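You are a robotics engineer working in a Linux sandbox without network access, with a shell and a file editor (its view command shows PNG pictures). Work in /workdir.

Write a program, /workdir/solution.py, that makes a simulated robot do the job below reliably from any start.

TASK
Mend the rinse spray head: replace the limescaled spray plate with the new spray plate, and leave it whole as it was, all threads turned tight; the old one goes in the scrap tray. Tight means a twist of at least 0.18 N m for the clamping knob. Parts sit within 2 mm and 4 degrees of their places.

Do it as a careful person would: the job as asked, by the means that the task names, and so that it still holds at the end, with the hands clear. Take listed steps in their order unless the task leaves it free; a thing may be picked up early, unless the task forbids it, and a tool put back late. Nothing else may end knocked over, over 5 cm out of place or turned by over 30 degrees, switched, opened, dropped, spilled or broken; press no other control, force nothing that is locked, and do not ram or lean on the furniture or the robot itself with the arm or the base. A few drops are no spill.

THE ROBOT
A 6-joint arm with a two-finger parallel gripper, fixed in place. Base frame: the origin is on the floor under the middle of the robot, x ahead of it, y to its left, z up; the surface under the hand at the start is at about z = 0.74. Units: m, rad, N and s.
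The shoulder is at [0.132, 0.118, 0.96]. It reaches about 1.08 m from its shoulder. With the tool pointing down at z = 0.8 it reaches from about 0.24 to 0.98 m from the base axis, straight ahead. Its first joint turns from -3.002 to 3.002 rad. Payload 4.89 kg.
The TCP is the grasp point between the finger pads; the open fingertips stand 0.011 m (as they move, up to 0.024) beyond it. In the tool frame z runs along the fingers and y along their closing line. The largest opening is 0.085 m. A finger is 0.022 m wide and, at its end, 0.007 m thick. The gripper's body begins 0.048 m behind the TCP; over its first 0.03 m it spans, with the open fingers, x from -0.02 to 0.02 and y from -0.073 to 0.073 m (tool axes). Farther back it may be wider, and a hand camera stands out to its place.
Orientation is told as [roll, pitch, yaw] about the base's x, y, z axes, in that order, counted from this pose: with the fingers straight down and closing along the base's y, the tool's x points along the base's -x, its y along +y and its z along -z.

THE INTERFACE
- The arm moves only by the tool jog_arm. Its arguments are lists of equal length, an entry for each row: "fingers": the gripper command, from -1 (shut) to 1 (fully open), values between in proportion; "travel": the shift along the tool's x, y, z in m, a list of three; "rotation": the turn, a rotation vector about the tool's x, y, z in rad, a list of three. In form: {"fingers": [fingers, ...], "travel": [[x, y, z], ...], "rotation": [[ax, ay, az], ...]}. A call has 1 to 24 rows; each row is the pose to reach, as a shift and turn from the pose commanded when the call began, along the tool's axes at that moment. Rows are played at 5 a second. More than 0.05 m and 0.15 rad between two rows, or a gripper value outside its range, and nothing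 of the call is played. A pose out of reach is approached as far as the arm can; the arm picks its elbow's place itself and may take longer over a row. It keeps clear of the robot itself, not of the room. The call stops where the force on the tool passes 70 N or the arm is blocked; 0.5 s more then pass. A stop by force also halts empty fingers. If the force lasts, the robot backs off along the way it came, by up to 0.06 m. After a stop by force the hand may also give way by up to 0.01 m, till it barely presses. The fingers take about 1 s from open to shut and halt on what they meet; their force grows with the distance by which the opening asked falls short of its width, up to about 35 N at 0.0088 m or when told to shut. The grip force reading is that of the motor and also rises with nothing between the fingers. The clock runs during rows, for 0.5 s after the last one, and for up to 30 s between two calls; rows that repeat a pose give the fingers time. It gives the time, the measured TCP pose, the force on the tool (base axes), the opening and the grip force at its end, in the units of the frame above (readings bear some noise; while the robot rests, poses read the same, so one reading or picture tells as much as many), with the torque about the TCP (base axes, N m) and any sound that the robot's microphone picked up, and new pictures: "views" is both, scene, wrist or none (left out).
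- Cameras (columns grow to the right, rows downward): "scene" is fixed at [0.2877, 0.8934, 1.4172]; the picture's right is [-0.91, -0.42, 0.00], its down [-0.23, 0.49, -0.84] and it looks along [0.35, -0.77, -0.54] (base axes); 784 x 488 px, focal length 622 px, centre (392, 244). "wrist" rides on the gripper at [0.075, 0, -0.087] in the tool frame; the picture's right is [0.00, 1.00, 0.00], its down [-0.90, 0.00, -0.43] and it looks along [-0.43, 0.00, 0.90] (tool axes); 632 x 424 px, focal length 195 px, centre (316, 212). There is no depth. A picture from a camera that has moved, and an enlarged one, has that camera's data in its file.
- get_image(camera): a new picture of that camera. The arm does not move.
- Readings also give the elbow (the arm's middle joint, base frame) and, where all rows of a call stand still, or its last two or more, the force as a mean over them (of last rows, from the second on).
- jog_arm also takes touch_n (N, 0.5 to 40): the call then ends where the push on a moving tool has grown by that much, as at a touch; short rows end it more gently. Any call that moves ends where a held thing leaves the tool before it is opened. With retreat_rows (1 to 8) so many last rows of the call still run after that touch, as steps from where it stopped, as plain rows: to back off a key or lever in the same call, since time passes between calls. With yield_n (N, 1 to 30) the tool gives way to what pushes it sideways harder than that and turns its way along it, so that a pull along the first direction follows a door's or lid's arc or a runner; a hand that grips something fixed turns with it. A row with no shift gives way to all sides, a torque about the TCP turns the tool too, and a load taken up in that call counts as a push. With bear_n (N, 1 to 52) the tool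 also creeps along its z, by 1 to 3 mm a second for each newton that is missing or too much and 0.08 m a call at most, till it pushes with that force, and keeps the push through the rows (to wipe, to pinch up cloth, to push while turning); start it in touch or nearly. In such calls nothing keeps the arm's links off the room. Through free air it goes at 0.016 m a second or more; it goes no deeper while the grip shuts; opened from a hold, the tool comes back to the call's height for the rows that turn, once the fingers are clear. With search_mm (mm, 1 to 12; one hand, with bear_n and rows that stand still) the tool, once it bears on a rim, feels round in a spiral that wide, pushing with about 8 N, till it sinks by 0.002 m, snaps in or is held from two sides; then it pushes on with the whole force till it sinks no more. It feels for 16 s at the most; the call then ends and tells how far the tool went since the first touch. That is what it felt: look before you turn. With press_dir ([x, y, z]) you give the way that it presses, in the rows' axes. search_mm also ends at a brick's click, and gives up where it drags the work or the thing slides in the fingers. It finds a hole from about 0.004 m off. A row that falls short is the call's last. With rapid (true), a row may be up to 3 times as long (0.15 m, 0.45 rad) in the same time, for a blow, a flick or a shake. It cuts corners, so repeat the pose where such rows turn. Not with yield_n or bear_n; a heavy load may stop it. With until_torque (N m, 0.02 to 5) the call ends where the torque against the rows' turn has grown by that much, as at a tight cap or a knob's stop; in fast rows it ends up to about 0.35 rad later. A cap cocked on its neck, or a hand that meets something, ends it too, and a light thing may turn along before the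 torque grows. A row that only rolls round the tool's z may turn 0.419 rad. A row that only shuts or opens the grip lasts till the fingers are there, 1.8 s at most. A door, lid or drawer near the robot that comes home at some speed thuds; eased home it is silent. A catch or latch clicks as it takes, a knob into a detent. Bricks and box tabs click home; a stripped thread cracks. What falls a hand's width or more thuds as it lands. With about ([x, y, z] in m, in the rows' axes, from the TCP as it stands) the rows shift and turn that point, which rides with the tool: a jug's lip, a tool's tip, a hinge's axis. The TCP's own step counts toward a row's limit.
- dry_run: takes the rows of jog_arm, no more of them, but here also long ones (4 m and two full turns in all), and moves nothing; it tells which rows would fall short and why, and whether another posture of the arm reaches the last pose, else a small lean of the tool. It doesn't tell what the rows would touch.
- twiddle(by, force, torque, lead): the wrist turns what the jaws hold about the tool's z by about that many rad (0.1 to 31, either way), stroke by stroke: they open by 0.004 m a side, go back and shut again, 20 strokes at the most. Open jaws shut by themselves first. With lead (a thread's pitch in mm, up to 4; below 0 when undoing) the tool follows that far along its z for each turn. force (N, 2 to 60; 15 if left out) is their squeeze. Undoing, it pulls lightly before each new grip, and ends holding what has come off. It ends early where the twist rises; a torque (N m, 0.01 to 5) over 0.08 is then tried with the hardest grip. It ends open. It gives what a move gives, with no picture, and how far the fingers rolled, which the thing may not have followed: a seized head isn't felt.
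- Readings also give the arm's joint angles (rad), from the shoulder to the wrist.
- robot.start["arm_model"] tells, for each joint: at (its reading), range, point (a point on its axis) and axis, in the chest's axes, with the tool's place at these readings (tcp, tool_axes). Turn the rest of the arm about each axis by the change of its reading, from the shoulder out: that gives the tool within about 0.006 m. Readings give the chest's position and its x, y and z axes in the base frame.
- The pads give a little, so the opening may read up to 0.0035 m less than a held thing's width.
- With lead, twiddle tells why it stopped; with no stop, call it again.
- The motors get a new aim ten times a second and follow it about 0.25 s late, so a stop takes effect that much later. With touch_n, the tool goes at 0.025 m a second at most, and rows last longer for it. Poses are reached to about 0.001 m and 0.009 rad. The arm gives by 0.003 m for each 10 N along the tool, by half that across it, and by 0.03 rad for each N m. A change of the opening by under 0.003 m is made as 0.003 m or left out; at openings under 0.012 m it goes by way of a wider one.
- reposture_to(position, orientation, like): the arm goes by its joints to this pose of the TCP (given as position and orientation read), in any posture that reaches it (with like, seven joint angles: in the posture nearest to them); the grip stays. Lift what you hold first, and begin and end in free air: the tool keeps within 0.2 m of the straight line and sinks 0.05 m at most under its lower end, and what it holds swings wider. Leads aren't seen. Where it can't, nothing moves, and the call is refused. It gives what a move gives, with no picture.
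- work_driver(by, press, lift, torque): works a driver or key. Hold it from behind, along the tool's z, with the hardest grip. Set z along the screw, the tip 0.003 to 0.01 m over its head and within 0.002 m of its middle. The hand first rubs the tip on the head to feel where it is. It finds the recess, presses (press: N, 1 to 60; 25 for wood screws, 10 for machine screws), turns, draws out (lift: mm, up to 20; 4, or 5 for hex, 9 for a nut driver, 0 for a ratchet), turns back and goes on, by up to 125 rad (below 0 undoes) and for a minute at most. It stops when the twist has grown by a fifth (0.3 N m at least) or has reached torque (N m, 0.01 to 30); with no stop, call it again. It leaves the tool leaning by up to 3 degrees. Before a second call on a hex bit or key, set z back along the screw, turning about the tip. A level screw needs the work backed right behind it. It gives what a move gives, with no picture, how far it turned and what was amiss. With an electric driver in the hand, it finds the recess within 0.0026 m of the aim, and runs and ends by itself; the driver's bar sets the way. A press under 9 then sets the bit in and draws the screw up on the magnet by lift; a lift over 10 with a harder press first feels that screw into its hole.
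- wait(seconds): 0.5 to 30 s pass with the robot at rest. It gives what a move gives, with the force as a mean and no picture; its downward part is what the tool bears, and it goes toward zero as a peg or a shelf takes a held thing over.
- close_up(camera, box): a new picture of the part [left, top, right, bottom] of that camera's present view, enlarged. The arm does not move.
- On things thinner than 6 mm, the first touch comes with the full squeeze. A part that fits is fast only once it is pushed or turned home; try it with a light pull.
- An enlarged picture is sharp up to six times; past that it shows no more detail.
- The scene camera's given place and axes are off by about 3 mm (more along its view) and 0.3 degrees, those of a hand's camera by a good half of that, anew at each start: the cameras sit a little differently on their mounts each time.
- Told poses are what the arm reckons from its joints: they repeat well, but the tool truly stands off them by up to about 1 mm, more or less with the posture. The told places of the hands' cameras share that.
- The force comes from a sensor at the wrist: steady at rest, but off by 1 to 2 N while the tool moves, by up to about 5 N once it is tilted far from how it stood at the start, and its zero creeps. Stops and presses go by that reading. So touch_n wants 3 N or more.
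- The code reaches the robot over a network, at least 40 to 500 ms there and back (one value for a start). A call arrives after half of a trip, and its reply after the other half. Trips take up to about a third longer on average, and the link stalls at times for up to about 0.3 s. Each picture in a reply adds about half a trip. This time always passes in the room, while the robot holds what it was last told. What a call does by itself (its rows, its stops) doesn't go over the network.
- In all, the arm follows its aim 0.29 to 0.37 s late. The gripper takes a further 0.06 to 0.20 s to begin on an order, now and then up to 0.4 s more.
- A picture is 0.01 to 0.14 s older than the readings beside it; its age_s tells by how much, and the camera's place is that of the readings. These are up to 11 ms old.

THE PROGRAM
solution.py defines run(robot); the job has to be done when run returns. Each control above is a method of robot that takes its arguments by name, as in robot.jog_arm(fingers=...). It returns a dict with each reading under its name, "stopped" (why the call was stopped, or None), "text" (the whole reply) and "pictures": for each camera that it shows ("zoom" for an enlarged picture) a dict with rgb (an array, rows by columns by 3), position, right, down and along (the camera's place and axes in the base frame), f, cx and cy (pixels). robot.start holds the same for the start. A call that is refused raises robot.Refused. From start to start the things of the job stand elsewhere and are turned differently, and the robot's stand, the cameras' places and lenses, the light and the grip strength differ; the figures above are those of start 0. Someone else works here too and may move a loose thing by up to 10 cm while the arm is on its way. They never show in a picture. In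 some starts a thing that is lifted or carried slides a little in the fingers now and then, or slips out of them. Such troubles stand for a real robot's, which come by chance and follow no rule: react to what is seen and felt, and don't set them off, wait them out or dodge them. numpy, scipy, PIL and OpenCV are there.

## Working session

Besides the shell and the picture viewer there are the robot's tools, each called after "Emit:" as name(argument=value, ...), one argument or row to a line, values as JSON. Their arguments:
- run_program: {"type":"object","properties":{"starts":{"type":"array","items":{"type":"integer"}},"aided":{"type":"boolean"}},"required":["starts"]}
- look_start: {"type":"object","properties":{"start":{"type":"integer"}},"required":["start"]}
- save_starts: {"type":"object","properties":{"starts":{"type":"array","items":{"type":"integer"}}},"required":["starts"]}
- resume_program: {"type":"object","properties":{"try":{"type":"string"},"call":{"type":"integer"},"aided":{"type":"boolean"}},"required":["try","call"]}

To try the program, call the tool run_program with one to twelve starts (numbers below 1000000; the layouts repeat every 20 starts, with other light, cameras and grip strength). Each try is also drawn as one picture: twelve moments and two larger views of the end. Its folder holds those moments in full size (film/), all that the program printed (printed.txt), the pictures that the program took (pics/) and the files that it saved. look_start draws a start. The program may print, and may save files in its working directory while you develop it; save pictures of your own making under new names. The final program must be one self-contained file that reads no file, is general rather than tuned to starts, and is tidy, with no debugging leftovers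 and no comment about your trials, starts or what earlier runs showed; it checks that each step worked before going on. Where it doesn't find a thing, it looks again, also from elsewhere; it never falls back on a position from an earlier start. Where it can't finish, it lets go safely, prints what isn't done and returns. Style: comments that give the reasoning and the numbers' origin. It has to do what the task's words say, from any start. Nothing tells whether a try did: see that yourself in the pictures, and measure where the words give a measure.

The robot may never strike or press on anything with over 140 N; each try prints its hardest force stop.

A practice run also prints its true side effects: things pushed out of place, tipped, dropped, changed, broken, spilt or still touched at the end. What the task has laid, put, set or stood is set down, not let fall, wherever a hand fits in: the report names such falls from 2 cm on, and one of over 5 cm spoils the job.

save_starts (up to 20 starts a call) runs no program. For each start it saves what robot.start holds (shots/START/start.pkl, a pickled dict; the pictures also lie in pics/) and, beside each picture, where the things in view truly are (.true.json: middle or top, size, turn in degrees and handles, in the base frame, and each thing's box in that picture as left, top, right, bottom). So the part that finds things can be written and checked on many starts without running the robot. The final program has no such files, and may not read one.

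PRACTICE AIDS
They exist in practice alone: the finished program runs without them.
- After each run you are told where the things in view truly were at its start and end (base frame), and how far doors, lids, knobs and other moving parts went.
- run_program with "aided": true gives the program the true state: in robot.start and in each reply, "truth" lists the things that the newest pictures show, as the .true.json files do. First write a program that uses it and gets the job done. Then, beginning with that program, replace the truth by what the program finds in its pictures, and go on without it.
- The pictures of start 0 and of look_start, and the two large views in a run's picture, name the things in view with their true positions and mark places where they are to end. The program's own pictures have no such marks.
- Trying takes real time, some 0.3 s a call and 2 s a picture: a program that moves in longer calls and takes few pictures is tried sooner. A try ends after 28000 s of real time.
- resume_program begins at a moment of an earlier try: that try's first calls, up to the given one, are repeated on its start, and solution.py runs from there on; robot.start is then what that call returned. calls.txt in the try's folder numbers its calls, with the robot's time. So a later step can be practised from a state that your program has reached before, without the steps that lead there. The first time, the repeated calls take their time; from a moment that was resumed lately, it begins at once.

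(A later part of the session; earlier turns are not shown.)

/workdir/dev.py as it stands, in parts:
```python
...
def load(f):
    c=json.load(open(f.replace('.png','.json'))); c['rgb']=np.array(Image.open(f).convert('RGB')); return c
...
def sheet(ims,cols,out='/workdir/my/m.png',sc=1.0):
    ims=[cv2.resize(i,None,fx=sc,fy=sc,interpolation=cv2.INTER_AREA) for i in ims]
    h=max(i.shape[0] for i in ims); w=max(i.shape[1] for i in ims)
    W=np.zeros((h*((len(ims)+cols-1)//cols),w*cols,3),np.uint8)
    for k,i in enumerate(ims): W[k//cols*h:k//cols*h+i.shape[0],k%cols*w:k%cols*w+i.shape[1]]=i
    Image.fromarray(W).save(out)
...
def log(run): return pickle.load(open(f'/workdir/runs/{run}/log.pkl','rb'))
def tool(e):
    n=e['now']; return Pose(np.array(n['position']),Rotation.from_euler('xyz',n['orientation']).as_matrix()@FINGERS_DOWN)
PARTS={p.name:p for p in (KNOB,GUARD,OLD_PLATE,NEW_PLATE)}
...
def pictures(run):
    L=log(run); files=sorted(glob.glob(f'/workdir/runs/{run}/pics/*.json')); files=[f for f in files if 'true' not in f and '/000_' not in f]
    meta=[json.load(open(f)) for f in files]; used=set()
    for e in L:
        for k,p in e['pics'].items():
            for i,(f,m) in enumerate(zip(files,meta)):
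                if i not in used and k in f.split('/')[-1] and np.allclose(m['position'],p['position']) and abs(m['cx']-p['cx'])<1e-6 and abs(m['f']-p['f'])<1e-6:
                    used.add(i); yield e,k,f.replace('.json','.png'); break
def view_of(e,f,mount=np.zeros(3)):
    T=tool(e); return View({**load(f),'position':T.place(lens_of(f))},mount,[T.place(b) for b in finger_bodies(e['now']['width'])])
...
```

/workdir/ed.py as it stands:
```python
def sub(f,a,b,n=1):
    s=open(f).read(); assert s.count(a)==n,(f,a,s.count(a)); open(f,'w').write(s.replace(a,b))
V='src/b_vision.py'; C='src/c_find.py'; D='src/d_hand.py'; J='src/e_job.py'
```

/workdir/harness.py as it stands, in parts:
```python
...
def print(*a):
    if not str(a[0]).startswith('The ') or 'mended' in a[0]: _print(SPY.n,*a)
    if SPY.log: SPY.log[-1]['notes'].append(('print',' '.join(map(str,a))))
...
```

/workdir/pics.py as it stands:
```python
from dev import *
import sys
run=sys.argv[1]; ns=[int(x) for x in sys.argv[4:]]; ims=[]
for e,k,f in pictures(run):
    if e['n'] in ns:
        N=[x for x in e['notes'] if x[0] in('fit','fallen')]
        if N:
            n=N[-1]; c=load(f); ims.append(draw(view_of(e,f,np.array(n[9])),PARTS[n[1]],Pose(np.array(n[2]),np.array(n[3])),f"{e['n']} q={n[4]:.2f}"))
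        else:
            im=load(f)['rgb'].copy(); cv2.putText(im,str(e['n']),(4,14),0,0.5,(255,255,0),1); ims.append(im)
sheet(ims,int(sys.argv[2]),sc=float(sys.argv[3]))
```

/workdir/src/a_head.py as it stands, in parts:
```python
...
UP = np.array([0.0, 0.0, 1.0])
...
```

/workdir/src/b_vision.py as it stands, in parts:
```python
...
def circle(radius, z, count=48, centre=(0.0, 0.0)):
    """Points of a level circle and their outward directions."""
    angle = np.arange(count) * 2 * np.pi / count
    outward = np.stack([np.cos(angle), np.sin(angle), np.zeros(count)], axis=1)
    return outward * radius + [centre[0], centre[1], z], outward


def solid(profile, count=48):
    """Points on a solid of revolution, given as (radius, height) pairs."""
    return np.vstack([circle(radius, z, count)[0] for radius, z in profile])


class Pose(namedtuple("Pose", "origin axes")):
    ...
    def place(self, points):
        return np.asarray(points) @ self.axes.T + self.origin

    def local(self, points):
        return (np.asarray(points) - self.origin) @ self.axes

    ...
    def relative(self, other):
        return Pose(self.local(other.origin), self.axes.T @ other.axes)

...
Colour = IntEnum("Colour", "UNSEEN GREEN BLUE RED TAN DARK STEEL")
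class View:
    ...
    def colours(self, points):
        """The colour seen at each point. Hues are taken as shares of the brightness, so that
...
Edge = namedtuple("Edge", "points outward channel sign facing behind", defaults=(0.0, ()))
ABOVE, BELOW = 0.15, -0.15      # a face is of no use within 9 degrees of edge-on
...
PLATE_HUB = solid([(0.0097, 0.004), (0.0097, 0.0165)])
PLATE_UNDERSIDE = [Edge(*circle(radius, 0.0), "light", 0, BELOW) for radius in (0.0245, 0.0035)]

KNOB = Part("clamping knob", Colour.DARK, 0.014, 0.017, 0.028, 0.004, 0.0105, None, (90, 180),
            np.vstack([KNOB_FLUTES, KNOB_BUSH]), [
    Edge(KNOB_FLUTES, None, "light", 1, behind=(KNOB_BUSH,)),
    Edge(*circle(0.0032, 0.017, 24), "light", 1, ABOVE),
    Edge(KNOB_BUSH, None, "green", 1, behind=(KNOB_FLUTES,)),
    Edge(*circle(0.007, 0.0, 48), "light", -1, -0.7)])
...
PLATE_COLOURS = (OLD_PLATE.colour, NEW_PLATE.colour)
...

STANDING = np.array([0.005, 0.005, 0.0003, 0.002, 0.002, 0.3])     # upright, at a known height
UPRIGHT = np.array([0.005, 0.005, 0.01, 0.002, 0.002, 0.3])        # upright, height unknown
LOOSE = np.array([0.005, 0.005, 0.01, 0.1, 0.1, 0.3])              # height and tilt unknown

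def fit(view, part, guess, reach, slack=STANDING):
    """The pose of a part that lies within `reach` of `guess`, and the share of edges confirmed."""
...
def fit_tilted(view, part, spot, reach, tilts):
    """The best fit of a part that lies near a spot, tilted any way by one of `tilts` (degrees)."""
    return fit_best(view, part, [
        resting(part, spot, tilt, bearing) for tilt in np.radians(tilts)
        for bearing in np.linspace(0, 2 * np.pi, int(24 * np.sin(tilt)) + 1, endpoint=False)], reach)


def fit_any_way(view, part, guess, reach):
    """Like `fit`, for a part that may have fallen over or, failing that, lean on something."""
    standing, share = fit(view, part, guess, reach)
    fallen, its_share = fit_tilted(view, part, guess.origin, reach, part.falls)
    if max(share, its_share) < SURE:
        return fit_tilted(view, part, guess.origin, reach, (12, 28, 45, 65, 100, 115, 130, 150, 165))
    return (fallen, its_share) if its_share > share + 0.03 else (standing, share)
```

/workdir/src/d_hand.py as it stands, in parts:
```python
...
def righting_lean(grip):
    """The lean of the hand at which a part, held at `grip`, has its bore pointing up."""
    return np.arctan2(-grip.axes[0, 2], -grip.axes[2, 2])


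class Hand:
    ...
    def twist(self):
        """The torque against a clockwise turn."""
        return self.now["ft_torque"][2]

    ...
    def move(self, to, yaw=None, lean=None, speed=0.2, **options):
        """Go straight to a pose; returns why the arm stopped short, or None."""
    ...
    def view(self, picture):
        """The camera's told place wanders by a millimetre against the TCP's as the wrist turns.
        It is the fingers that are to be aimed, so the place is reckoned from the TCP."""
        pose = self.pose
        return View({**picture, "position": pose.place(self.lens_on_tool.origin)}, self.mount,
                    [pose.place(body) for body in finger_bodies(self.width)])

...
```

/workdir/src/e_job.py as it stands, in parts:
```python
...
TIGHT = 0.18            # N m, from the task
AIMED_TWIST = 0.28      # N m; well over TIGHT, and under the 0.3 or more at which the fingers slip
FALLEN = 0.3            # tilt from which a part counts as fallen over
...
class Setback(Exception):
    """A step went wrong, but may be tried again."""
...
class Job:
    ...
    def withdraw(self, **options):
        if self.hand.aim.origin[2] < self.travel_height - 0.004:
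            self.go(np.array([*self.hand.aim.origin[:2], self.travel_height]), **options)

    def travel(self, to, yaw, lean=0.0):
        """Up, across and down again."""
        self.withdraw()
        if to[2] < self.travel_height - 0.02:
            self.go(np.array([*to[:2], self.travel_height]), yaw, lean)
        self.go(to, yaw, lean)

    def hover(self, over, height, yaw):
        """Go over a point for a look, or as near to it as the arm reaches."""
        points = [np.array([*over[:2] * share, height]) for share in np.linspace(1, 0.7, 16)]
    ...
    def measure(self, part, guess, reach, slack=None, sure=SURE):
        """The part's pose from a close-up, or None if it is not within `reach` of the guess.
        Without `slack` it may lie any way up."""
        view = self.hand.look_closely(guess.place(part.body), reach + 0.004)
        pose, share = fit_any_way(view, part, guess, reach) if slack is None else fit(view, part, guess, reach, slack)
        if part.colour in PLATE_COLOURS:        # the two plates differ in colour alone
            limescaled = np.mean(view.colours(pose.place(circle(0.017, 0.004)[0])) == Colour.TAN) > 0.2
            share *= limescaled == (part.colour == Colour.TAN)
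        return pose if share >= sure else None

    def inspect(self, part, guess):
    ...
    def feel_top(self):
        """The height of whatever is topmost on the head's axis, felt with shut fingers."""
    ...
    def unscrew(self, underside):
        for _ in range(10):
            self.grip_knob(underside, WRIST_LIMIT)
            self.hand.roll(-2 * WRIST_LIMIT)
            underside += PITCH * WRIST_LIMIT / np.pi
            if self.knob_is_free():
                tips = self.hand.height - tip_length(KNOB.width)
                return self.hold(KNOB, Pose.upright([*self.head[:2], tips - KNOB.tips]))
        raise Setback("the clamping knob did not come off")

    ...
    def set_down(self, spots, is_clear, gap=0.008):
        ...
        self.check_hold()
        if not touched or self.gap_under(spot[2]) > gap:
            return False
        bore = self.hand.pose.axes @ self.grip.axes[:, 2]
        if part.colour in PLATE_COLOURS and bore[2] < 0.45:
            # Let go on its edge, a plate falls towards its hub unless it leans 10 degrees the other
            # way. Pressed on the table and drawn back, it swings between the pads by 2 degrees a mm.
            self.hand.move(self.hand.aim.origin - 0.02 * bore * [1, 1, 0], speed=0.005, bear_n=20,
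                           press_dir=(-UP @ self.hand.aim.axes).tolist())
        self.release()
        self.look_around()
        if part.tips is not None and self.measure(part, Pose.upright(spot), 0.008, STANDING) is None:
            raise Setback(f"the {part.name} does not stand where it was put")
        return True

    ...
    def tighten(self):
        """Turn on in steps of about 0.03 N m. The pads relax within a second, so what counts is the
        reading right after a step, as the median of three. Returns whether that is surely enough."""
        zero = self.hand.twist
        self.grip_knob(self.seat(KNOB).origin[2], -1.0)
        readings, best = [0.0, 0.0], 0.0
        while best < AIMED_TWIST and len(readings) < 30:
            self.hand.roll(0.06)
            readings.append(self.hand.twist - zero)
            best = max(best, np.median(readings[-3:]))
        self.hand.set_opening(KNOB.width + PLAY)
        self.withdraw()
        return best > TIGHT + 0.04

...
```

```bash
cd /workdir && cat > t_any.py <<'E'
from dev import *
import sys
from multiprocessing import Pool
S=pickle.load(open('set.pkl','rb'))
def one(s):
    n=s['notes'][0]; p=PARTS[n[1]]; x=s['e']['truth'][p.name]
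    g=Pose(np.array(n[5]),np.array(n[6])); v=view_of(s['e'],s['f'],np.array(n[9]))
    if np.linalg.norm((g.origin-x['centre'])[:2])>0.02: return None
    t=time.time()
    a=fit(v,p,g,0.012); b=fit(v,p,g,0.012,UPRIGHT); c=fit_tilted(v,p,g.origin,0.012,p.falls)
    err=lambda r: np.linalg.norm(r[0].place(UP*p.height/2)-x['centre'])*1000
    return p.name[:3],s['run'],s['e']['n'],x.get('tilt'),a[1],b[1],c[1],np.degrees(c[0].tilt),err(a),err(b),err(c),time.time()-t
if __name__=='__main__':
    T=[s for s in S if s['e']['tag'].endswith('inspect/measure') and s['notes'][0][1][0] in sys.argv[1] and s['notes'][0][0]=='fit']
    with Pool(2) as P: R=[r for r in P.map(one,T) if r]
    pickle.dump(R,open('any.pkl','wb'))
    for name in sorted({r[0] for r in R}):
        A=np.array([r[4:] for r in R if r[0]==name and r[3]<15],float); A=np.c_[A,A[:,0]-A[:,2],A[:,1]-A[:,2]]; print(name,'upright',len(A)); print(np.percentile(A,[0,2,10,50,90,100],axis=0).round(2))
        for r in sorted([r for r in R if r[0]==name and r[3]<15],key=lambda r:r[5]-r[6])[:4]: print('  worst',r[:4],np.round(r[4:],2))
        for r in R:
            if r[0]==name and r[3]>=15: print('  ',r[:4],np.round(r[4:],2))
E
export OMP_NUM_THREADS=1 OPENBLAS_NUM_THREADS=1; time timeout 550 python t_any.py ln
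```

```text
lim upright 124
[[  0.4    0.68   0.51 142.81   0.22   0.17   3.09   1.13  -0.34   0.03]
 [  0.59   0.84   0.56 145.3    0.29   0.37   5.67   1.24  -0.14   0.1 ]
 [  0.84   0.92   0.62 150.11   0.44   0.53   7.04   1.44   0.11   0.21]
 [  0.96   0.98   0.72 174.67   0.88   1.21   9.59   2.2    0.26   0.26]
 [  1.     1.     0.76 179.59   3.51   2.78  11.68   2.45   0.31   0.32]
 [  1.     1.     0.86 179.89   4.65   9.08  13.21   2.53   0.46   0.47]]
  worst ('lim', '011_start117', 111, 0) [  0.82   0.83   0.79 179.87   0.3    0.28  11.9    2.16]
  worst ('lim', '011_start119', 110, 0) [  0.86   0.86   0.82 179.53   0.58   0.91  11.67   2.17]
  worst ('lim', '023_start125', 104, 0) [  0.73   0.68   0.6  148.3    1.26   9.08   6.1    2.15]
  worst ('lim', '011_start115', 110, 0) [  0.97   0.97   0.86 179.56   0.39   0.66  11.68   1.72]
   ('lim', '010_start3', 132, 143) [  0.3    0.36   0.88 143.52   9.17  19.84   1.77   2.26]
   ('lim', '010_start3', 144, 143) [  0.16   0.15   0.77 143.2   12.98  11.54   2.19   2.19]
   ('lim', '010_start3', 153, 143) [  0.26   0.41   0.83 144.98  10.17  19.71   2.26   2.19]
   ('lim', '010_start3', 163, 143) [  0.23   0.36   0.8  143.38   9.52  19.19   2.48   2.28]
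   ('lim', '010_start3', 173, 143) [  0.17   0.24   0.77 143.21  10.33  11.71   2.86   2.36]
   ('lim', '020_start116', 460, 180) [  0.34   0.8    1.   179.31   1.65  13.39   0.9    2.16]
   ('lim', '020_start116', 485, 180) [  0.34   0.82   0.97 176.17   6.02  12.17   0.87   2.08]
   ('lim', '020_start116', 499, 180) [  0.33   0.8    0.95 176.18   5.32  11.4    1.53   2.11]
   ('lim', '020_start116', 519, 180) [  0.38   0.74   0.97 177.78   3.79  12.74   1.17   2.14]
   ('lim', '020_start116', 540, 180) [  0.4    0.83   1.   179.05   4.47  13.8    0.51   2.04]
   ('lim', '020_start116', 561, 180) [  0.32   0.42   1.   178.98   1.27  11.45   1.34   2.35]
   ('lim', '021_start100', 120, 180) [  0.36   0.82   0.98 176.5    3.41  14.49   0.4    2.2 ]
   ('lim', '021_start100', 143, 173) [  0.35   0.83   1.   179.25   1.21  14.02   1.85   2.16]
new upright 47
[[  1.     1.     0.56 145.91   0.2    0.24   2.42   1.26   0.3    0.3 ]
 [  1.     1.     0.56 146.64   0.23   0.31   2.59   1.4    0.3    0.3 ]
 [  1.     1.     0.59 158.73   0.28   0.43   3.28   1.62   0.31   0.31]
 [  1.     1.     0.63 159.65   0.68   0.9   14.36   2.61   0.37   0.37]
 [  1.     1.     0.69 168.58   1.64   1.72  15.8    2.81   0.41   0.41]
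 [  1.     1.     0.7  172.34   2.12   2.1   16.28   2.87   0.44   0.44]]
  worst ('new', '023_start122', 130, 0) [  1.     1.     0.7  159.57   1.43   1.26  14.57   2.74]
  worst ('new', '023_start127', 129, 0) [  1.     1.     0.7  159.63   1.15   1.03  14.23   1.6 ]
  worst ('new', '023_start125', 186, 0) [  1.     1.     0.69 165.87   0.41   0.88   2.6    1.26]
  worst ('new', '023_start129', 134, 0) [  1.     1.     0.69 160.14   1.07   1.03  15.52   1.8 ]
real	3m27.804s
user	6m36.939s
sys	0m4.160s
```

```bash
cd /workdir && cp -r src old/src_v2 && python - <<'E'
from ed import *
sub(V,'''PLATE_UNDERSIDE = [Edge(*circle(radius, 0.0), "light", 0, BELOW) for radius in (0.0245, 0.0035)]''',
'''PLATE_UNDERSIDE = [Edge(*circle(0.0245, 0.0), "light", 0, BELOW), Edge(*circle(0.0035, 0.0), "light", 1, BELOW)]''')
sub(V,'''STANDING = np.array([0.005, 0.005, 0.0003, 0.002, 0.002, 0.3])     # upright, at a known height
''','''STANDING = np.array([0.005, 0.005, 0.0003, 0.002, 0.002, 0.3])     # upright, at a known height
GROUNDED = np.array([0.005, 0.005, 0.002, 0.002, 0.002, 0.3])      # upright, on table or tray
''')
sub(V,'''    standing, share = fit(view, part, guess, reach)
''','''    standing, share = fit(view, part, guess, reach, GROUNDED)
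''')
E
sed -i 's/b=fit(v,p,g,0.012,UPRIGHT)/b=fit(v,p,g,0.012,GROUNDED)/' t_any.py; export OMP_NUM_THREADS=1 OPENBLAS_NUM_THREADS=1; time timeout 550 python t_any.py l
```

```text
lim upright 124
[[  0.4    0.72   0.42 133.61   0.22   0.16   4.11   1.43  -0.34   0.13]
 [  0.59   0.84   0.44 135.96   0.29   0.34   4.32   1.52  -0.14   0.22]
 [  0.84   0.92   0.48 138.4    0.44   0.51   4.9    1.75   0.15   0.24]
 [  0.96   0.98   0.63 149.19   0.88   1.17   9.16   2.06   0.3    0.3 ]
 [  1.     1.     0.75 179.56   3.51   2.64  11.5    2.43   0.48   0.48]
 [  1.     1.     0.8  179.75   4.65   8.28  16.13   2.62   0.56   0.56]]
  worst ('lim', '023_start125', 104, 0) [  0.73   0.72   0.58 149.02   1.26   8.28   6.23   2.25]
  worst ('lim', '017_start105', 233, 0) [  1.     1.     0.8  154.82   1.56   2.89   9.82   2.1 ]
  worst ('lim', '011_start119', 110, 0) [  0.86   0.86   0.64 143.83   0.58   0.9    7.06   1.8 ]
  worst ('lim', '017_start103', 217, 0) [  0.85   0.84   0.61 174.9    0.28   0.5   12.61   2.38]
   ('lim', '010_start3', 132, 143) [  0.3    0.36   0.88 143.52   9.17  12.78   1.77   2.3 ]
   ('lim', '010_start3', 144, 143) [  0.16   0.2    0.77 143.2   12.98  12.92   2.19   2.36]
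   ('lim', '010_start3', 153, 143) [  0.26   0.29   0.83 144.98  10.17  11.97   2.26   2.29]
   ('lim', '010_start3', 163, 143) [  0.23   0.3    0.8  143.38   9.52  11.23   2.48   1.88]
   ('lim', '010_start3', 173, 143) [  0.17   0.22   0.77 143.21  10.33   9.31   2.86   1.97]
   ('lim', '020_start116', 460, 180) [  0.34   0.79   1.   179.31   1.65  12.95   0.9    2.27]
   ('lim', '020_start116', 485, 180) [  0.34   0.82   0.97 176.17   6.02  11.45   0.87   2.01]
   ('lim', '020_start116', 499, 180) [  0.33   0.8    0.95 176.18   5.32  10.57   1.53   2.14]
   ('lim', '020_start116', 519, 180) [  0.38   0.73   0.97 177.78   3.79  12.32   1.17   2.18]
   ('lim', '020_start116', 540, 180) [  0.4    0.83   1.   179.05   4.47  13.39   0.51   2.14]
   ('lim', '020_start116', 561, 180) [  0.32   0.3    1.   178.98   1.27   1.31   1.34   2.34]
   ('lim', '021_start100', 120, 180) [  0.36   0.83   0.98 176.5    3.41  13.72   0.4    2.31]
   ('lim', '021_start100', 143, 173) [  0.35   0.83   1.   179.25   1.21  13.55   1.85   2.3 ]
real	2m29.975s
user	4m46.133s
sys	0m3.711s
```

```bash
cd /workdir && python rep.py f 023_start125 | awk '$1<=113' | grep -v plan | cut -c1-150; python pics.py 023_start125 3 1 4 104 111 113 186 204
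```

```text
4 prepare/find_head/measure spray gu fit q=0.98 err [ 1.5 -1.4  0.2] tilt 0.0/0 spin 0 inhand [ 67.7 -15.9 217.4]
16 prepare/measure_head spray gu fit q=0.93 err [-1.5  0.4  0.4] tilt 0.1/0 spin 0 inhand [ 0.5  0.4 71.7]
16 prepare/measure_head spray gu fit q=0.97 err [1.4 1.2 0.5] tilt 0.0/0 spin 0 inhand [ 3.4  1.2 71.8]
16 prepare/measure_head spray gu fit q=0.94 err [-0.9 -2.2  0. ] tilt 0.1/0 spin 0 inhand [ 1.1 -2.2 71.3]
16 prepare/measure_head spray gu fit q=0.95 err [ 1.7 -1.8  0.8] tilt 0.0/0 spin 0 inhand [ 3.7 -1.9 72.1]
16 prepare/measure_head spray gu fit q=0.93 err [ 0.2 -0.7  0.4] tilt 0.1/0 spin 0 inhand [ 2.2 -0.7 71.7]
16 prepare/measure_head spray gu fit q=0.97 err [ 0.5 -0.5  0.6] tilt 0.0/0 spin 0 inhand [ 2.4 -0.5 71.9]
16 prepare/measure_head spray gu fit q=0.94 err [ 0.3 -0.6  0. ] tilt 0.1/0 spin 0 inhand [ 2.3 -0.6 71.3]
16 prepare/measure_head spray gu fit q=0.95 err [ 0.2 -0.5  0.8] tilt 0.0/0 spin 0 inhand [ 2.2 -0.5 72.1]
16 prepare/measure_head spray gu fit q=0.93 err [ 0.2 -0.7  0.4] tilt 0.1/0 spin 0 inhand [ 2.2 -0.7 71.7]
16 prepare/measure_head spray gu fit q=0.97 err [ 0.5 -0.5  0.5] tilt 0.0/0 spin 0 inhand [ 2.4 -0.5 71.8]
16 prepare/measure_head spray gu fit q=0.94 err [ 0.3 -0.5  0.1] tilt 0.0/0 spin 0 inhand [ 2.3 -0.5 71.4]
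16 prepare/measure_head spray gu fit q=0.95 err [ 0.2 -0.5  0.7] tilt 0.0/0 spin 0 inhand [ 2.2 -0.5 72. ]
68 park/set_down/measure_grip clamping fit q=0.76 err [-0.2 -0.4 -0.6] tilt 0.3/0 spin 0 inhand [ 0.7  0.1 27. ]
72 park/set_down/measure_grip clamping fit q=0.92 err [0.3 0.3 0.5] tilt 0.1/0 spin 0 inhand [ 0.  -0.1 27.9]
78 park/set_down/measure clamping fit q=0.87 err [-0.   0.4 -0.1] tilt 0.0/0 spin 0 inhand [ -0.   -1.1 205.5]
81 find/inspect/measure spray gu fit q=0.86 err [-0.2  0.4  0.2] tilt 0.0/0 spin 0 inhand [ 0.   0.6 92.4]
81 find/inspect/measure spray gu fallen q=0.55 err [0.1 0.4 1.4] tilt 179.6/0 spin 12 inhand [ 0.5  0.6 67.6]
84 pick/grasp/measure spray gu fit q=0.88 err [ 0.5  1.  -0.3] tilt 0.0/0 spin 0 inhand [ 0.4  0.9 65.7]
89 park/set_down/measure_grip spray gu fit q=0.88 err [-0.1  0.2 -0.6] tilt 0.5/0 spin 0 inhand [-0.6  0.  26.2]
93 park/set_down/measure_grip spray gu fit q=0.90 err [0.1 0.6 0.2] tilt 0.3/0 spin 0 inhand [-0.5  0.1 26.4]
99 park/set_down/measure spray gu fit q=0.68 err [0.1 0.4 0.4] tilt 0.1/0 spin -0 inhand [ -2.8  -0.1 206.1]
104 find/inspect/measure limescal fit q=0.73 err [ 0.6  0.9 -0.6] tilt 0.1/0 spin 0 inhand [ 1.2 -0.7 90.3]
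104 find/inspect/measure limescal fallen q=0.60 err [2.2 1.2 5.5] tilt 147.5/0 spin 0 inhand [ 7.1 -0.8 81.7]
111 find/inspect/measure limescal fit q=0.90 err [ 0.3  0.6 -0.6] tilt 0.1/0 spin 0 inhand [ 0.3 -0.9 90.3]
111 find/inspect/measure limescal fallen q=0.70 err [ 0.2  0.5 11.2] tilt 175.4/0 spin 0 inhand [ 0.9 -0.9 86.1]
113 pick/grasp/measure limescal fit q=0.90 err [ 0.4  0.4 -1.3] tilt 0.9/0 spin 0 inhand [ 0.1 -1.1 70.2]
```

View /workdir/my/m.png

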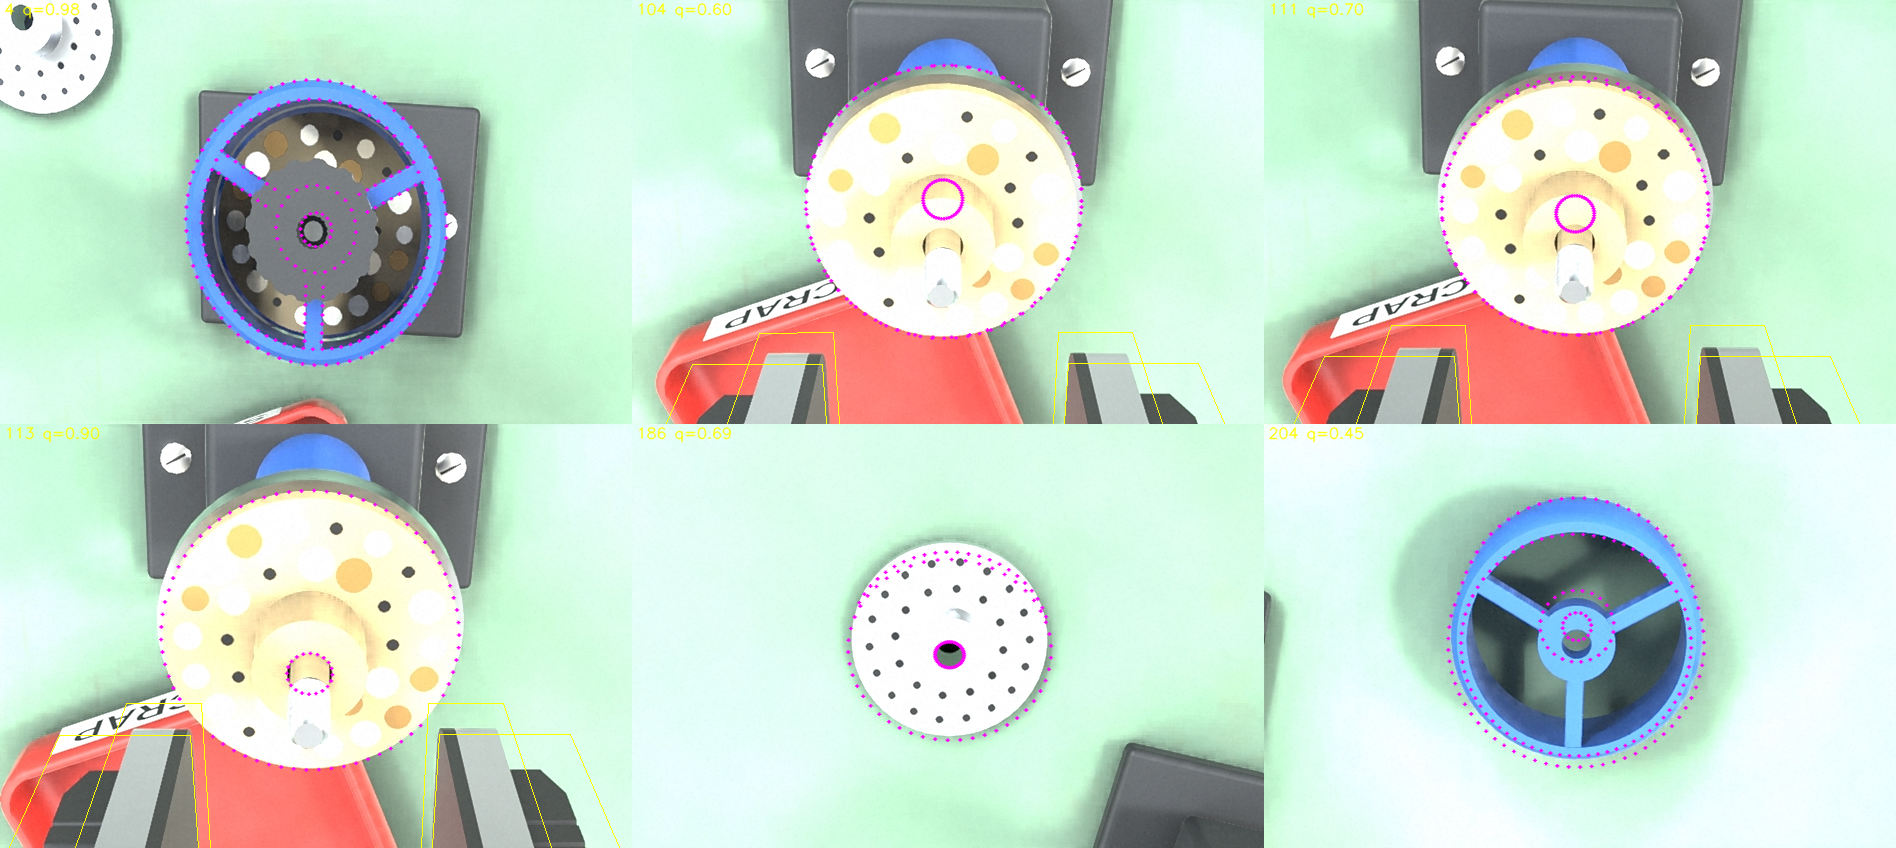

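```bash
cd /workdir && cat > t_map.py <<'E'
from dev import *
import sys
PAL=np.array([[0,0,0],[0,200,0],[0,0,255],[255,0,0],[230,190,90],[70,70,70],[255,255,255]],np.uint8)
def show(run,ns):
    ims=[]
    for e,k,f in pictures(run):
        if e['n'] in ns and k=='wrist':
            v=view_of(e,f); H,W=v.rgb.shape[:2]; y,x=np.mgrid[:H,:W]
            pts=v.camera.place(np.stack([(x+.5-v.centre[0])/v.f,(y+.5-v.centre[1])/v.f,np.ones((H,W))],-1))
            ims+= [v.rgb.astype(np.uint8),PAL[v.colours(pts)-1]]
    return ims
if __name__=='__main__':
    run=sys.argv[1]; ns=[int(x) for x in sys.argv[2:]]
    if not ns: print([e['n'] for e in log(run) if e['call']=='get_image'])
    else: sheet(show(run,ns),4,sc=0.8)
E
python t_map.py 023_start125; python t_map.py 023_start125 19 21 71 92 121 203
```

```text
[3, 19, 21, 71, 77, 80, 92, 98, 101, 103, 106, 108, 110, 121, 127, 132, 134, 148, 158, 160, 172, 178, 181, 183, 185, 203, 221, 294, 297]
```

View /workdir/my/m.png

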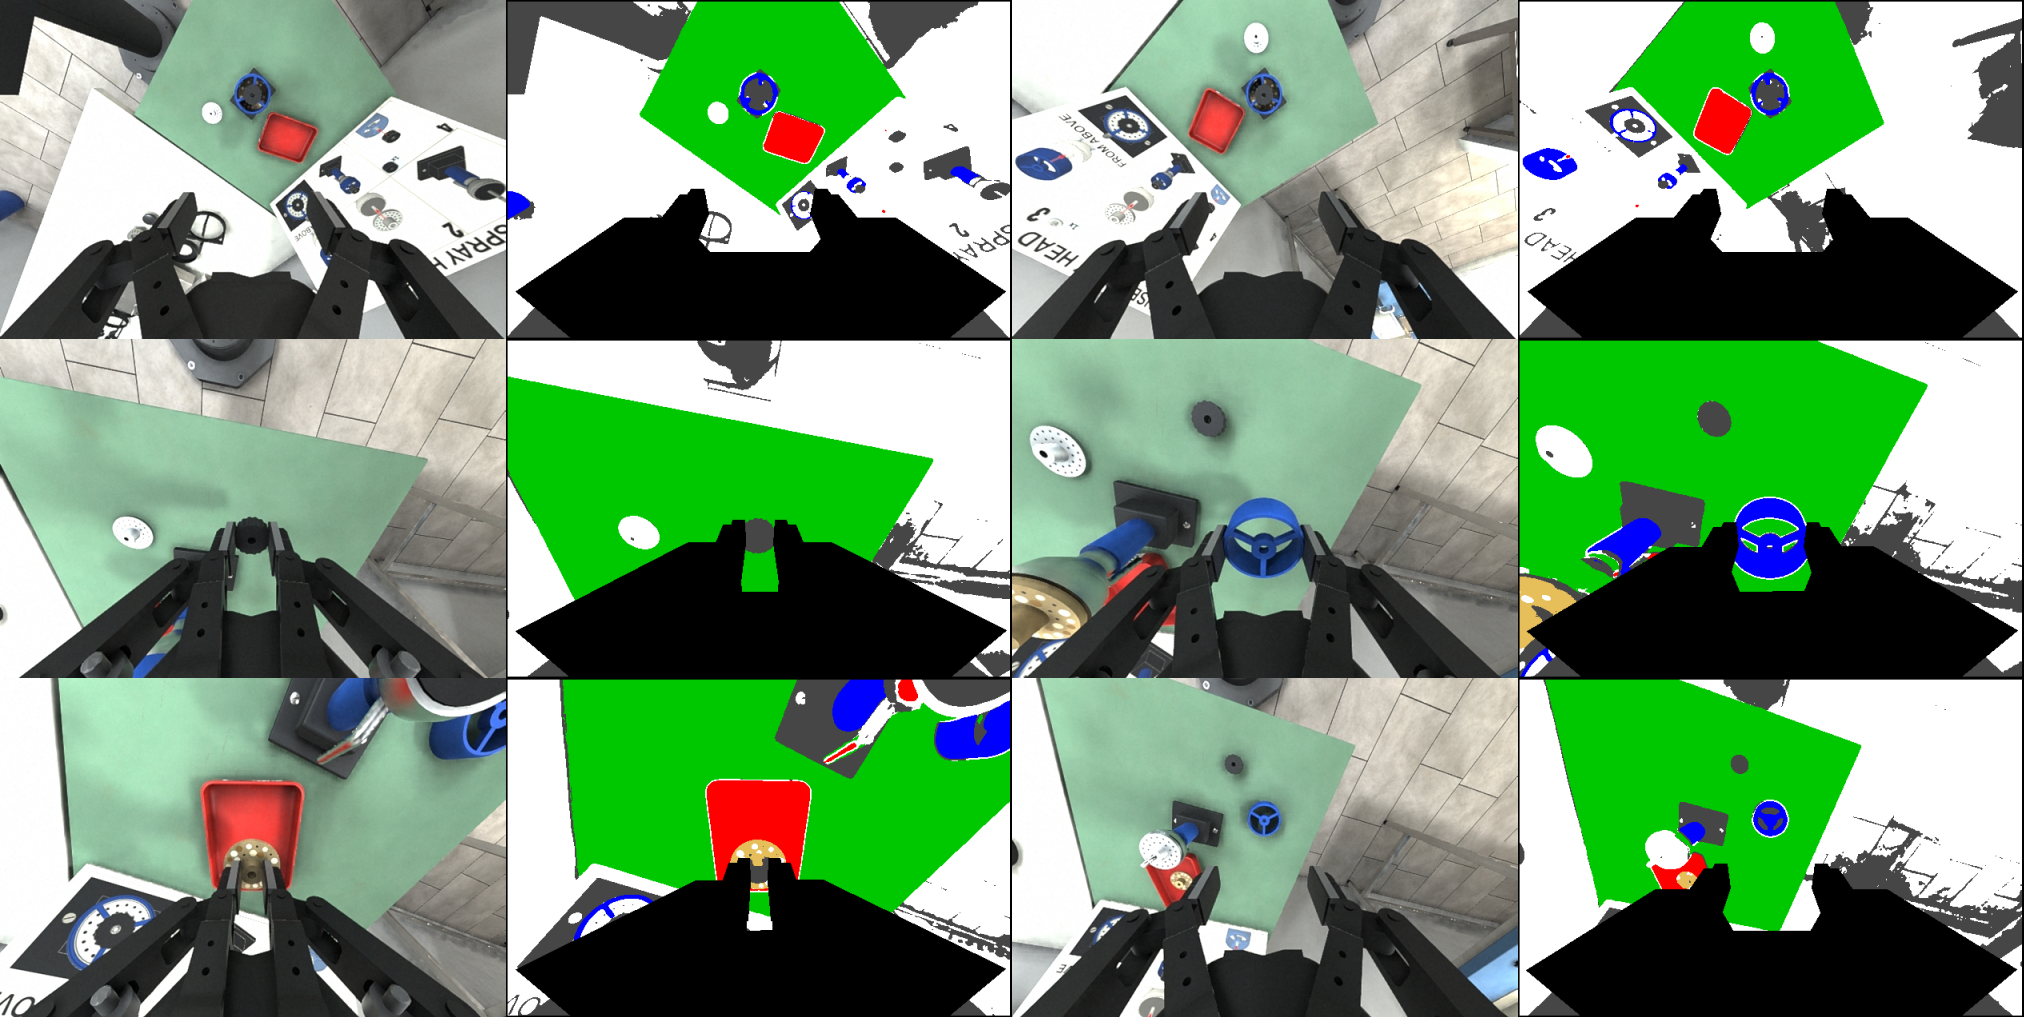

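```bash
cd /workdir && python - <<'E'
from dev import *
L=log('023_start125')
for e in L[149:156]:
    print(e['n'],np.round(e['last_row'][1],4),np.round(e['last_row'][2],3),e['last_row'][3],e['now']['position'],e['now']['orientation'],e['now']['wrist_force'],'|',e['stopped'],'|',[x for x in e['text'].split('\n') if not x.startswith(('clock','posi','orient','wrist','ft_','width','grasp','joint','elbow','chest'))])
E
```

```text
150 [ 0.0194 -0.0001  0.023 ] [-0.     0.001 -0.   ] 2 [0.6421, 0.0267, 0.8026] [0.001, -0.702, 0.201] [-0.1, -0.1, -0.7] | None | []
151 [ 0.0232 -0.      0.0275] [ 0. -0. -0.] 13 [0.6423, 0.0261, 0.7684] [0.001, -0.702, 0.201] [-1.1, 0.3, -0.1] | stopped in row 13: the force on the tool changed by as much as was asked; the commanded pose now lies on the row's line, as far along as the tool got | ["stopped in row 13: the force on the tool changed by as much as was asked; the commanded pose now lies on the row's line, as far along as the tool got"]
152 [ 0.0145 -0.0011 -0.0123] [ 0.001 -0.    -0.   ] 20 [0.6262, 0.0218, 0.7632] [0.0, -0.721, 0.202] [7.3, 4.1, 20.0] | None | []
153 [0. 0. 0.] [0. 0. 0.] 2 [0.6261, 0.0218, 0.7632] [0.0, -0.721, 0.202] [-1.0, 0.7, -0.6] | None | ['mean force: [-1.05, 0.66, -0.56]']
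154 [-0.1204 -0.     -0.137 ] [ 0. -0.  0.] 10 [0.627, 0.023, 0.9371] [-0.002, -0.7, 0.204] [-0.7, 0.2, -1.1] | None | []
155 [0. 0. 0.] [0. 0. 0.] 2 [0.6271, 0.0229, 0.9372] [-0.003, -0.7, 0.204] [-0.8, 0.3, -1.0] | None | ['mean force: [-0.75, 0.44, -0.89]']
156 [-0.0055 -0.     -0.0065] [-0.001 -0.     0.001] 1 [0.6269, 0.0229, 0.9453] [-0.003, -0.7, 0.204] [-0.7, -0.1, -1.1] | None | []
```

```bash
cd /workdir && python - <<'E'
from dev import *
S=pickle.load(open('set.pkl','rb')); R={}
for s in S:
    n=s['notes'][0]; e=s['e']
    if n[1]!=KNOB.name or not e['tag'].endswith('thread_on/measure_grip') or int(s['run'][:3])<11: continue
    pose=Pose(np.array(n[2]),np.array(n[3])); T=tool(e); g=T.relative(pose); c=T.local(e['truth'][KNOB.name]['centre']); gg=T.relative(Pose(np.array(n[5]),np.array(n[6])))
    R.setdefault(s['run'],[]).append(f"[{e['n']} q{n[4]:.2f} prior x{gg.origin[0]*1e3:.1f} -> x{g.origin[0]*1e3:.1f} z{g.origin[2]*1e3:.1f} lean{np.degrees(righting_lean(g)):.1f} | true x{c[0]*1e3:.1f} z{c[2]*1e3+8.5:.1f} t{e['truth'][KNOB.name]['tilt']}]")
for k,v in R.items(): print(k[:3],k[9:],*v)
E
```

```text
011 100 [184 q0.93 prior x0.0 -> x-0.4 z28.5 lean0.2 | true x0.4 z28.4 t1] [186 q0.89 prior x-0.4 -> x-0.4 z28.5 lean-0.1 | true x-0.2 z27.6 t1] [189 q0.95 prior x-0.4 -> x-0.6 z28.8 lean0.5 | true x-0.5 z27.3 t0]
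011 101 [182 q0.87 prior x0.2 -> x-0.1 z28.9 lean-0.2 | true x0.0 z29.1 t1] [185 q0.83 prior x-0.1 -> x-1.0 z29.5 lean-0.9 | true x-0.5 z28.9 t0] [188 q0.89 prior x-1.0 -> x-0.3 z29.2 lean-0.5 | true x0.0 z28.9 t0]
011 102 [203 q0.88 prior x-0.3 -> x-0.5 z27.9 lean-0.2 | true x-1.3 z27.9 t1] [206 q0.88 prior x-0.5 -> x-0.4 z27.9 lean-0.3 | true x-0.1 z28.2 t1] [209 q0.85 prior x-0.4 -> x-0.2 z27.6 lean-0.0 | true x0.5 z27.2 t1]
011 103 [183 q0.87 prior x0.0 -> x-0.2 z28.5 lean0.3 | true x-0.3 z28.2 t0] [185 q0.88 prior x-0.2 -> x-0.6 z28.6 lean0.0 | true x-0.5 z28.3 t0]
011 104 [182 q0.92 prior x-0.3 -> x-0.1 z28.5 lean-0.4 | true x-0.1 z28.2 t0] [184 q0.85 prior x-0.1 -> x-1.0 z29.1 lean-0.8 | true x0.0 z27.5 t0] [187 q0.80 prior x-1.0 -> x0.2 z27.9 lean0.1 | true x0.1 z27.7 t0]
011 105 [183 q0.89 prior x0.2 -> x-0.1 z28.5 lean0.0 | true x-0.0 z28.7 t1] [185 q0.92 prior x-0.1 -> x-0.8 z27.7 lean-0.7 | true x-1.3 z27.4 t1] [188 q0.82 prior x-0.8 -> x0.3 z26.9 lean0.1 | true x-0.5 z26.6 t1]
011 114 [202 q0.86 prior x0.5 -> x0.2 z28.4 lean-0.4 | true x0.3 z28.2 t0] [204 q0.89 prior x0.2 -> x0.3 z28.7 lean-0.4 | true x0.3 z28.3 t0]
011 115 [181 q0.88 prior x-0.2 -> x-0.5 z28.8 lean0.5 | true x0.4 z28.9 t1] [183 q0.89 prior x-0.5 -> x-0.6 z28.6 lean0.6 | true x-0.5 z28.1 t0]
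011 117 [197 q0.76 prior x0.2 -> x-0.6 z27.6 lean-0.1 | true x-0.1 z27.5 t1] [199 q0.80 prior x-0.6 -> x-0.8 z26.5 lean-0.4 | true x-0.1 z26.3 t0]
011 118 [183 q0.82 prior x-0.3 -> x-0.5 z27.8 lean-0.7 | true x-0.0 z28.2 t0] [185 q0.78 prior x-0.5 -> x-0.5 z27.9 lean0.0 | true x-0.7 z28.3 t0]
011 119 [196 q0.82 prior x0.3 -> x0.2 z28.5 lean-0.2 | true x-0.1 z29.0 t1] [198 q0.82 prior x0.2 -> x-0.1 z28.5 lean-0.2 | true x0.5 z28.2 t0]
023 120 [173 q0.92 prior x0.1 -> x-0.4 z28.3 lean0.4 | true x-0.1 z28.3 t0] [175 q0.84 prior x-0.4 -> x0.2 z28.2 lean0.4 | true x0.3 z28.0 t0] [178 q0.89 prior x0.2 -> x0.5 z28.1 lean0.7 | true x0.7 z26.1 t0]
023 121 [173 q0.82 prior x0.2 -> x-0.6 z29.4 lean0.1 | true x-0.8 z29.0 t0] [176 q0.91 prior x-0.6 -> x-1.3 z30.0 lean-0.7 | true x-1.0 z29.3 t0]
023 122 [174 q0.91 prior x0.0 -> x-0.6 z28.3 lean-1.9 | true x-0.1 z29.0 t1] [176 q0.88 prior x-0.6 -> x-0.2 z28.6 lean-0.1 | true x-0.2 z28.6 t0]
023 123 [172 q0.97 prior x-0.6 -> x-0.9 z29.1 lean-0.3 | true x-0.3 z28.2 t0] [174 q0.94 prior x-0.9 -> x-0.9 z28.7 lean-0.8 | true x-1.2 z28.4 t1]
023 124 [173 q0.89 prior x-0.6 -> x-1.3 z29.0 lean-0.8 | true x-0.6 z28.2 t0] [175 q0.83 prior x-1.3 -> x-2.4 z29.4 lean-1.5 | true x-0.5 z28.5 t0] [198 q0.94 prior x-0.4 -> x-1.1 z28.2 lean-1.4 | true x-0.6 z27.4 t1] [200 q0.82 prior x-1.1 -> x-0.7 z27.5 lean-0.8 | true x0.0 z28.5 t1]
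023 125 [230 q0.94 prior x0.1 -> x-0.9 z29.7 lean-1.1 | true x-0.1 z29.4 t0] [232 q0.92 prior x-0.9 -> x0.2 z28.7 lean-0.8 | true x0.6 z29.5 t0]
023 126 [172 q0.85 prior x0.0 -> x-0.4 z28.5 lean-1.3 | true x-0.2 z29.0 t1] [174 q0.85 prior x-0.4 -> x-1.5 z29.9 lean-1.5 | true x-0.5 z28.4 t1]
023 127 [173 q0.88 prior x-0.2 -> x-0.6 z28.3 lean-0.4 | true x-0.6 z27.8 t1] [175 q0.89 prior x-0.6 -> x-0.7 z29.0 lean0.2 | true x-1.4 z27.6 t1]
023 128 [187 q0.88 prior x0.3 -> x0.4 z28.2 lean-0.5 | true x-0.6 z28.3 t0] [189 q0.86 prior x0.4 -> x0.1 z28.5 lean-0.1 | true x-0.2 z28.0 t1]
023 129 [179 q0.88 prior x-0.2 -> x-0.4 z28.8 lean-1.0 | true x-0.1 z28.7 t1] [181 q0.86 prior x-0.4 -> x0.0 z28.5 lean-0.6 | true x-1.0 z28.8 t1]
023 134 [172 q0.96 prior x-0.7 -> x-0.9 z29.5 lean0.1 | true x-0.2 z29.5 t1] [174 q0.79 prior x-0.9 -> x-0.7 z28.9 lean0.1 | true x-1.6 z30.1 t0] [240 q0.73 prior x-0.2 -> x-0.3 z27.3 lean-0.4 | true x-0.4 z28.1 t0] [242 q0.86 prior x-0.3 -> x-0.9 z27.6 lean-0.6 | true x-0.5 z28.0 t0]
023 135 [190 q0.83 prior x0.0 -> x-0.3 z28.5 lean0.0 | true x-0.7 z29.8 t0] [192 q0.81 prior x-0.3 -> x-0.2 z27.2 lean0.4 | true x-0.2 z27.9 t0]
```

```bash
cd /workdir && python - <<'E'
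from ed import *
sub(J,'''        if part.colour in PLATE_COLOURS:        # the two plates differ in colour alone
            limescaled = np.mean(view.colours(pose.place(circle(0.017, 0.004)[0])) == Colour.TAN) > 0.2
            share *= limescaled == (part.colour == Colour.TAN)
''','''        if part.colour in PLATE_COLOURS:
            # The two plates differ in colour alone. Glare can wash out most of the limescale's.
            face = view.colours(pose.place(solid([(radius, 0.004) for radius in (0.011, 0.014, 0.017, 0.02)])))
            share *= (np.mean(face == Colour.TAN) > 0.12) == (part.colour == Colour.TAN)
''')
sub(J,'''                           press_dir=(-UP @ self.hand.aim.axes).tolist())
''','''                           press_dir=(-UP @ self.hand.aim.axes).tolist())
            self.hand.move(self.hand.aim.origin + UP * 0.007)      # what the arm gave under that push
''')
sub(J,'''                self.withdraw()
                if abs(self.feel_top() - KNOB.height - seat) > 0.0012:
                    raise Setback("the clamping knob binds before it is down")
                if self.tighten():
                    return
        raise Setback("the clamping knob does not get tight")
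''','''                self.withdraw()
                underside = self.feel_top() - KNOB.height
                if abs(underside - seat) < 0.0012 and self.tighten():
                    return
        raise Setback("the clamping knob does not run down and get tight")
''')
sub(J,'''        for _ in range(10):
            underside = max(seat,''','''        for _ in range(11):     # six strokes are needed
            underside = max(seat,''')
sub(J,'''        """Turn on in steps of about 0.03 N m. The pads relax within a second, so what counts is the
        reading right after a step, as the median of three. Returns whether that is surely enough."""''',
'''        """Turn on in steps of about 0.03 N m. The pads relax within a second, so the twist is read
        right after each step. Readings scatter by 0.05 N m, so four are averaged, and that mean
        lags the true twist. Returns whether the knob is surely tight."""''')
sub(J,'''        readings, best = [0.0, 0.0], 0.0''','''        readings, best = [0.0] * 3, 0.0''')
sub(J,'''np.median(readings[-3:]))''','''np.mean(readings[-4:]))''')
sub(J,'''AIMED_TWIST = 0.28      #''','''AIMED_TWIST = 0.26      #''')
sub(J,'''best > TIGHT + 0.04''','''best > TIGHT + 0.03''')
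E
python rep.py c 020_start101 404 413 | cut -c1-200; python rep.py f 020_start101 | awk '$1>=400 && $1<=415 || ($1==">>" || $1=="plan") && $2>=400 && $2<=415' | cut -c1-200;  python rep.py c 020_start105 427 436 | cut -c1-200; python rep.py f 020_start105 | awk '$1>=424 && $1<=436 || ($1==">>" || $1=="plan") && $2>=424 && $2<=436' | cut -c1-200; python rep.py e 020_start101 020_start105 | grep -E "^(41[01]|43[34]) "
```

```text
404 close inspect/measure 748.5 [0.2742, -0.5457, 0.9456] [-0.1, -0.5, -0.5] 0.0 0.0295 j7 0.0   
405 jog_a grasp/travel 752.6 [0.2748, -0.5419, 0.9463] [0.7, -0.1, 0.1] -0.05 0.0295 j7 -0.007   
406 jog_a grasp/travel 754.1 [0.2752, -0.5414, 0.8135] [0.6, 0.2, 0.8] -0.03 0.0295 j7 -0.005   
407 close grasp/measure 754.1 [0.2752, -0.5414, 0.8135] [0.6, 0.2, 0.8] -0.03 0.0295 j7 -0.005   
408 jog_a grasp 755.4 [0.2744, -0.5413, 0.8041] [0.6, 0.1, 0.5] -0.04 0.0295 j7 -0.007   
409 jog_a grasp 758.4 [0.2743, -0.5408, 0.7732] [0.2, -0.3, 0.6] -0.02 0.0295 j7 -0.007 {'touch_n': 4}  
410 jog_a grasp 760.1 [0.2744, -0.5408, 0.7732] [0.2, -0.2, 0.9] -0.02 0.0168 j7 -0.007   
411 jog_a hold/withdraw 762.2 [0.2752, -0.541, 0.8609] [0.2, -0.1, 0.1] -0.04 0.0055 j7 -0.005  stopped in row 8: the held thing left the tool; the commanded pose is now the measured one 
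412 jog_a recover 764.3 [0.2752, -0.5411, 0.8608] [0.4, -0.3, 0.1] -0.04 0.0329 j7 -0.005   
413 jog_a recover 766.0 [0.2752, -0.5411, 0.9459] [0.6, 0.0, -0.3] -0.06 0.0329 j7 -0.005   
401 park/set_down/measure limescal fit q=1.00 err [-0.2  0.6 -0.3] tilt 0.0/0 spin 0 inhand [ -0.4   1.1 205.5]
   plan 401 limes [0.   0.   0.02 1.  ]
404 find/inspect/measure limescal fit q=1.00 err [-0.4  0.6 -0.3] tilt 0.2/0 spin 0 inhand [ -0.3   1.1 205.3]
404 find/inspect/measure limescal fallen q=0.54 err [ 1.2  2.4 -1.6] tilt 145.6/0 spin 0 inhand [  5.5   0.8 189.4]
   plan 404 limes [0.   0.4  0.02 1.  ]
407 grasp/measure limescal fit q=1.00 err [-0.6  0.1 -0.6] tilt 0.3/0 spin 0 inhand [24.9 -0.6 68.4]
   >> 411 set-up failed the limescaled spray plate has slipped out of the fingers
   >> 413 BEGIN limesca tilt 0 at [-0.123  0.048  0.008]
427 close inspect/measure 981.4 [0.4759, 0.2045, 0.9458] [0.7, -0.3, 0.4] 0.01 0.0301 j7 -0.007   
428 jog_a grasp/travel 986.5 [0.4717, 0.2035, 0.9464] [0.4, -0.2, -0.9] 0.04 0.0301 j7 -0.005   
429 jog_a grasp/travel 988.4 [0.4721, 0.2036, 0.8138] [1.1, -0.2, -0.3] 0.08 0.0301 j7 -0.007   
430 close grasp/measure 988.4 [0.4721, 0.2036, 0.8138] [1.1, -0.2, -0.3] 0.08 0.0301 j7 -0.007   
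431 jog_a grasp 990.5 [0.4722, 0.2037, 0.8039] [0.5, 0.0, -0.9] 0.04 0.0301 j7 -0.007   
432 jog_a grasp 993.9 [0.4723, 0.2042, 0.7734] [0.5, -0.1, -0.7] 0.05 0.0301 j7 -0.005 {'touch_n': 4}  
433 jog_a grasp 995.9 [0.4722, 0.2043, 0.7734] [0.6, 0.1, -0.5] 0.05 0.018 j7 -0.005   
434 jog_a hold/withdraw 998.5 [0.4714, 0.2039, 0.8674] [0.3, -0.3, -0.8] 0.04 0.0056 j7 -0.005  stopped in row 9: the held thing left the tool; the commanded pose is now the measured one 
435 jog_a recover 1000.3 [0.4716, 0.204, 0.8673] [0.6, -0.3, -1.0] 0.03 0.0328 j7 -0.005   
436 jog_a recover 1002.2 [0.471, 0.2041, 0.947] [0.5, -0.5, -0.9] 0.04 0.0328 j7 -0.005   
424 park/set_down/measure limescal fit q=1.00 err [-0.3 -0.7 -1. ] tilt 0.1/0 spin 0 inhand [ -0.1  -0.8 205.3]
   plan 424 limes [0.   0.   0.02 1.  ]
427 find/inspect/measure limescal fit q=1.00 err [-0.3 -0.6 -0.9] tilt 0.1/0 spin 0 inhand [ -1.5  -0.5 204.9]
427 find/inspect/measure limescal fallen q=0.74 err [ 0.2 -0.6  9.2] tilt 179.1/0 spin 0 inhand [ -1.1  -0.5 199. ]
   plan 427 limes [0.   0.4  0.02 1.  ]
430 grasp/measure limescal fit q=1.00 err [-0.4 -0.5 -0.8] tilt 0.3/0 spin 0 inhand [24.7  0.5 68.7]
   >> 434 set-up failed the limescaled spray plate has slipped out of the fingers
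   >> 436 BEGIN limesca tilt 0 at [-0.12   0.06   0.008]
411 jog_arm grasp/hold/withdraw t=762.2 limescaled [0.275, -0.545, 0.748]->[0.272, -0.547, 0.748] rel [ 6. -0. 25.]->[ 39.  -4. 106.] tilt 0->0 w=0.0055 stopped in row 8: the held thing left the tool; the commanded pose is 
434 jog_arm grasp/hold/withdraw t=998.5 limescaled [0.476, 0.205, 0.748]->[0.476, 0.215, 0.748] rel [ 6.  0. 25.]->[ 41.  11. 112.] tilt 0->0 w=0.0056 stopped in row 9: the held thing left the tool; the commanded pose is 
```

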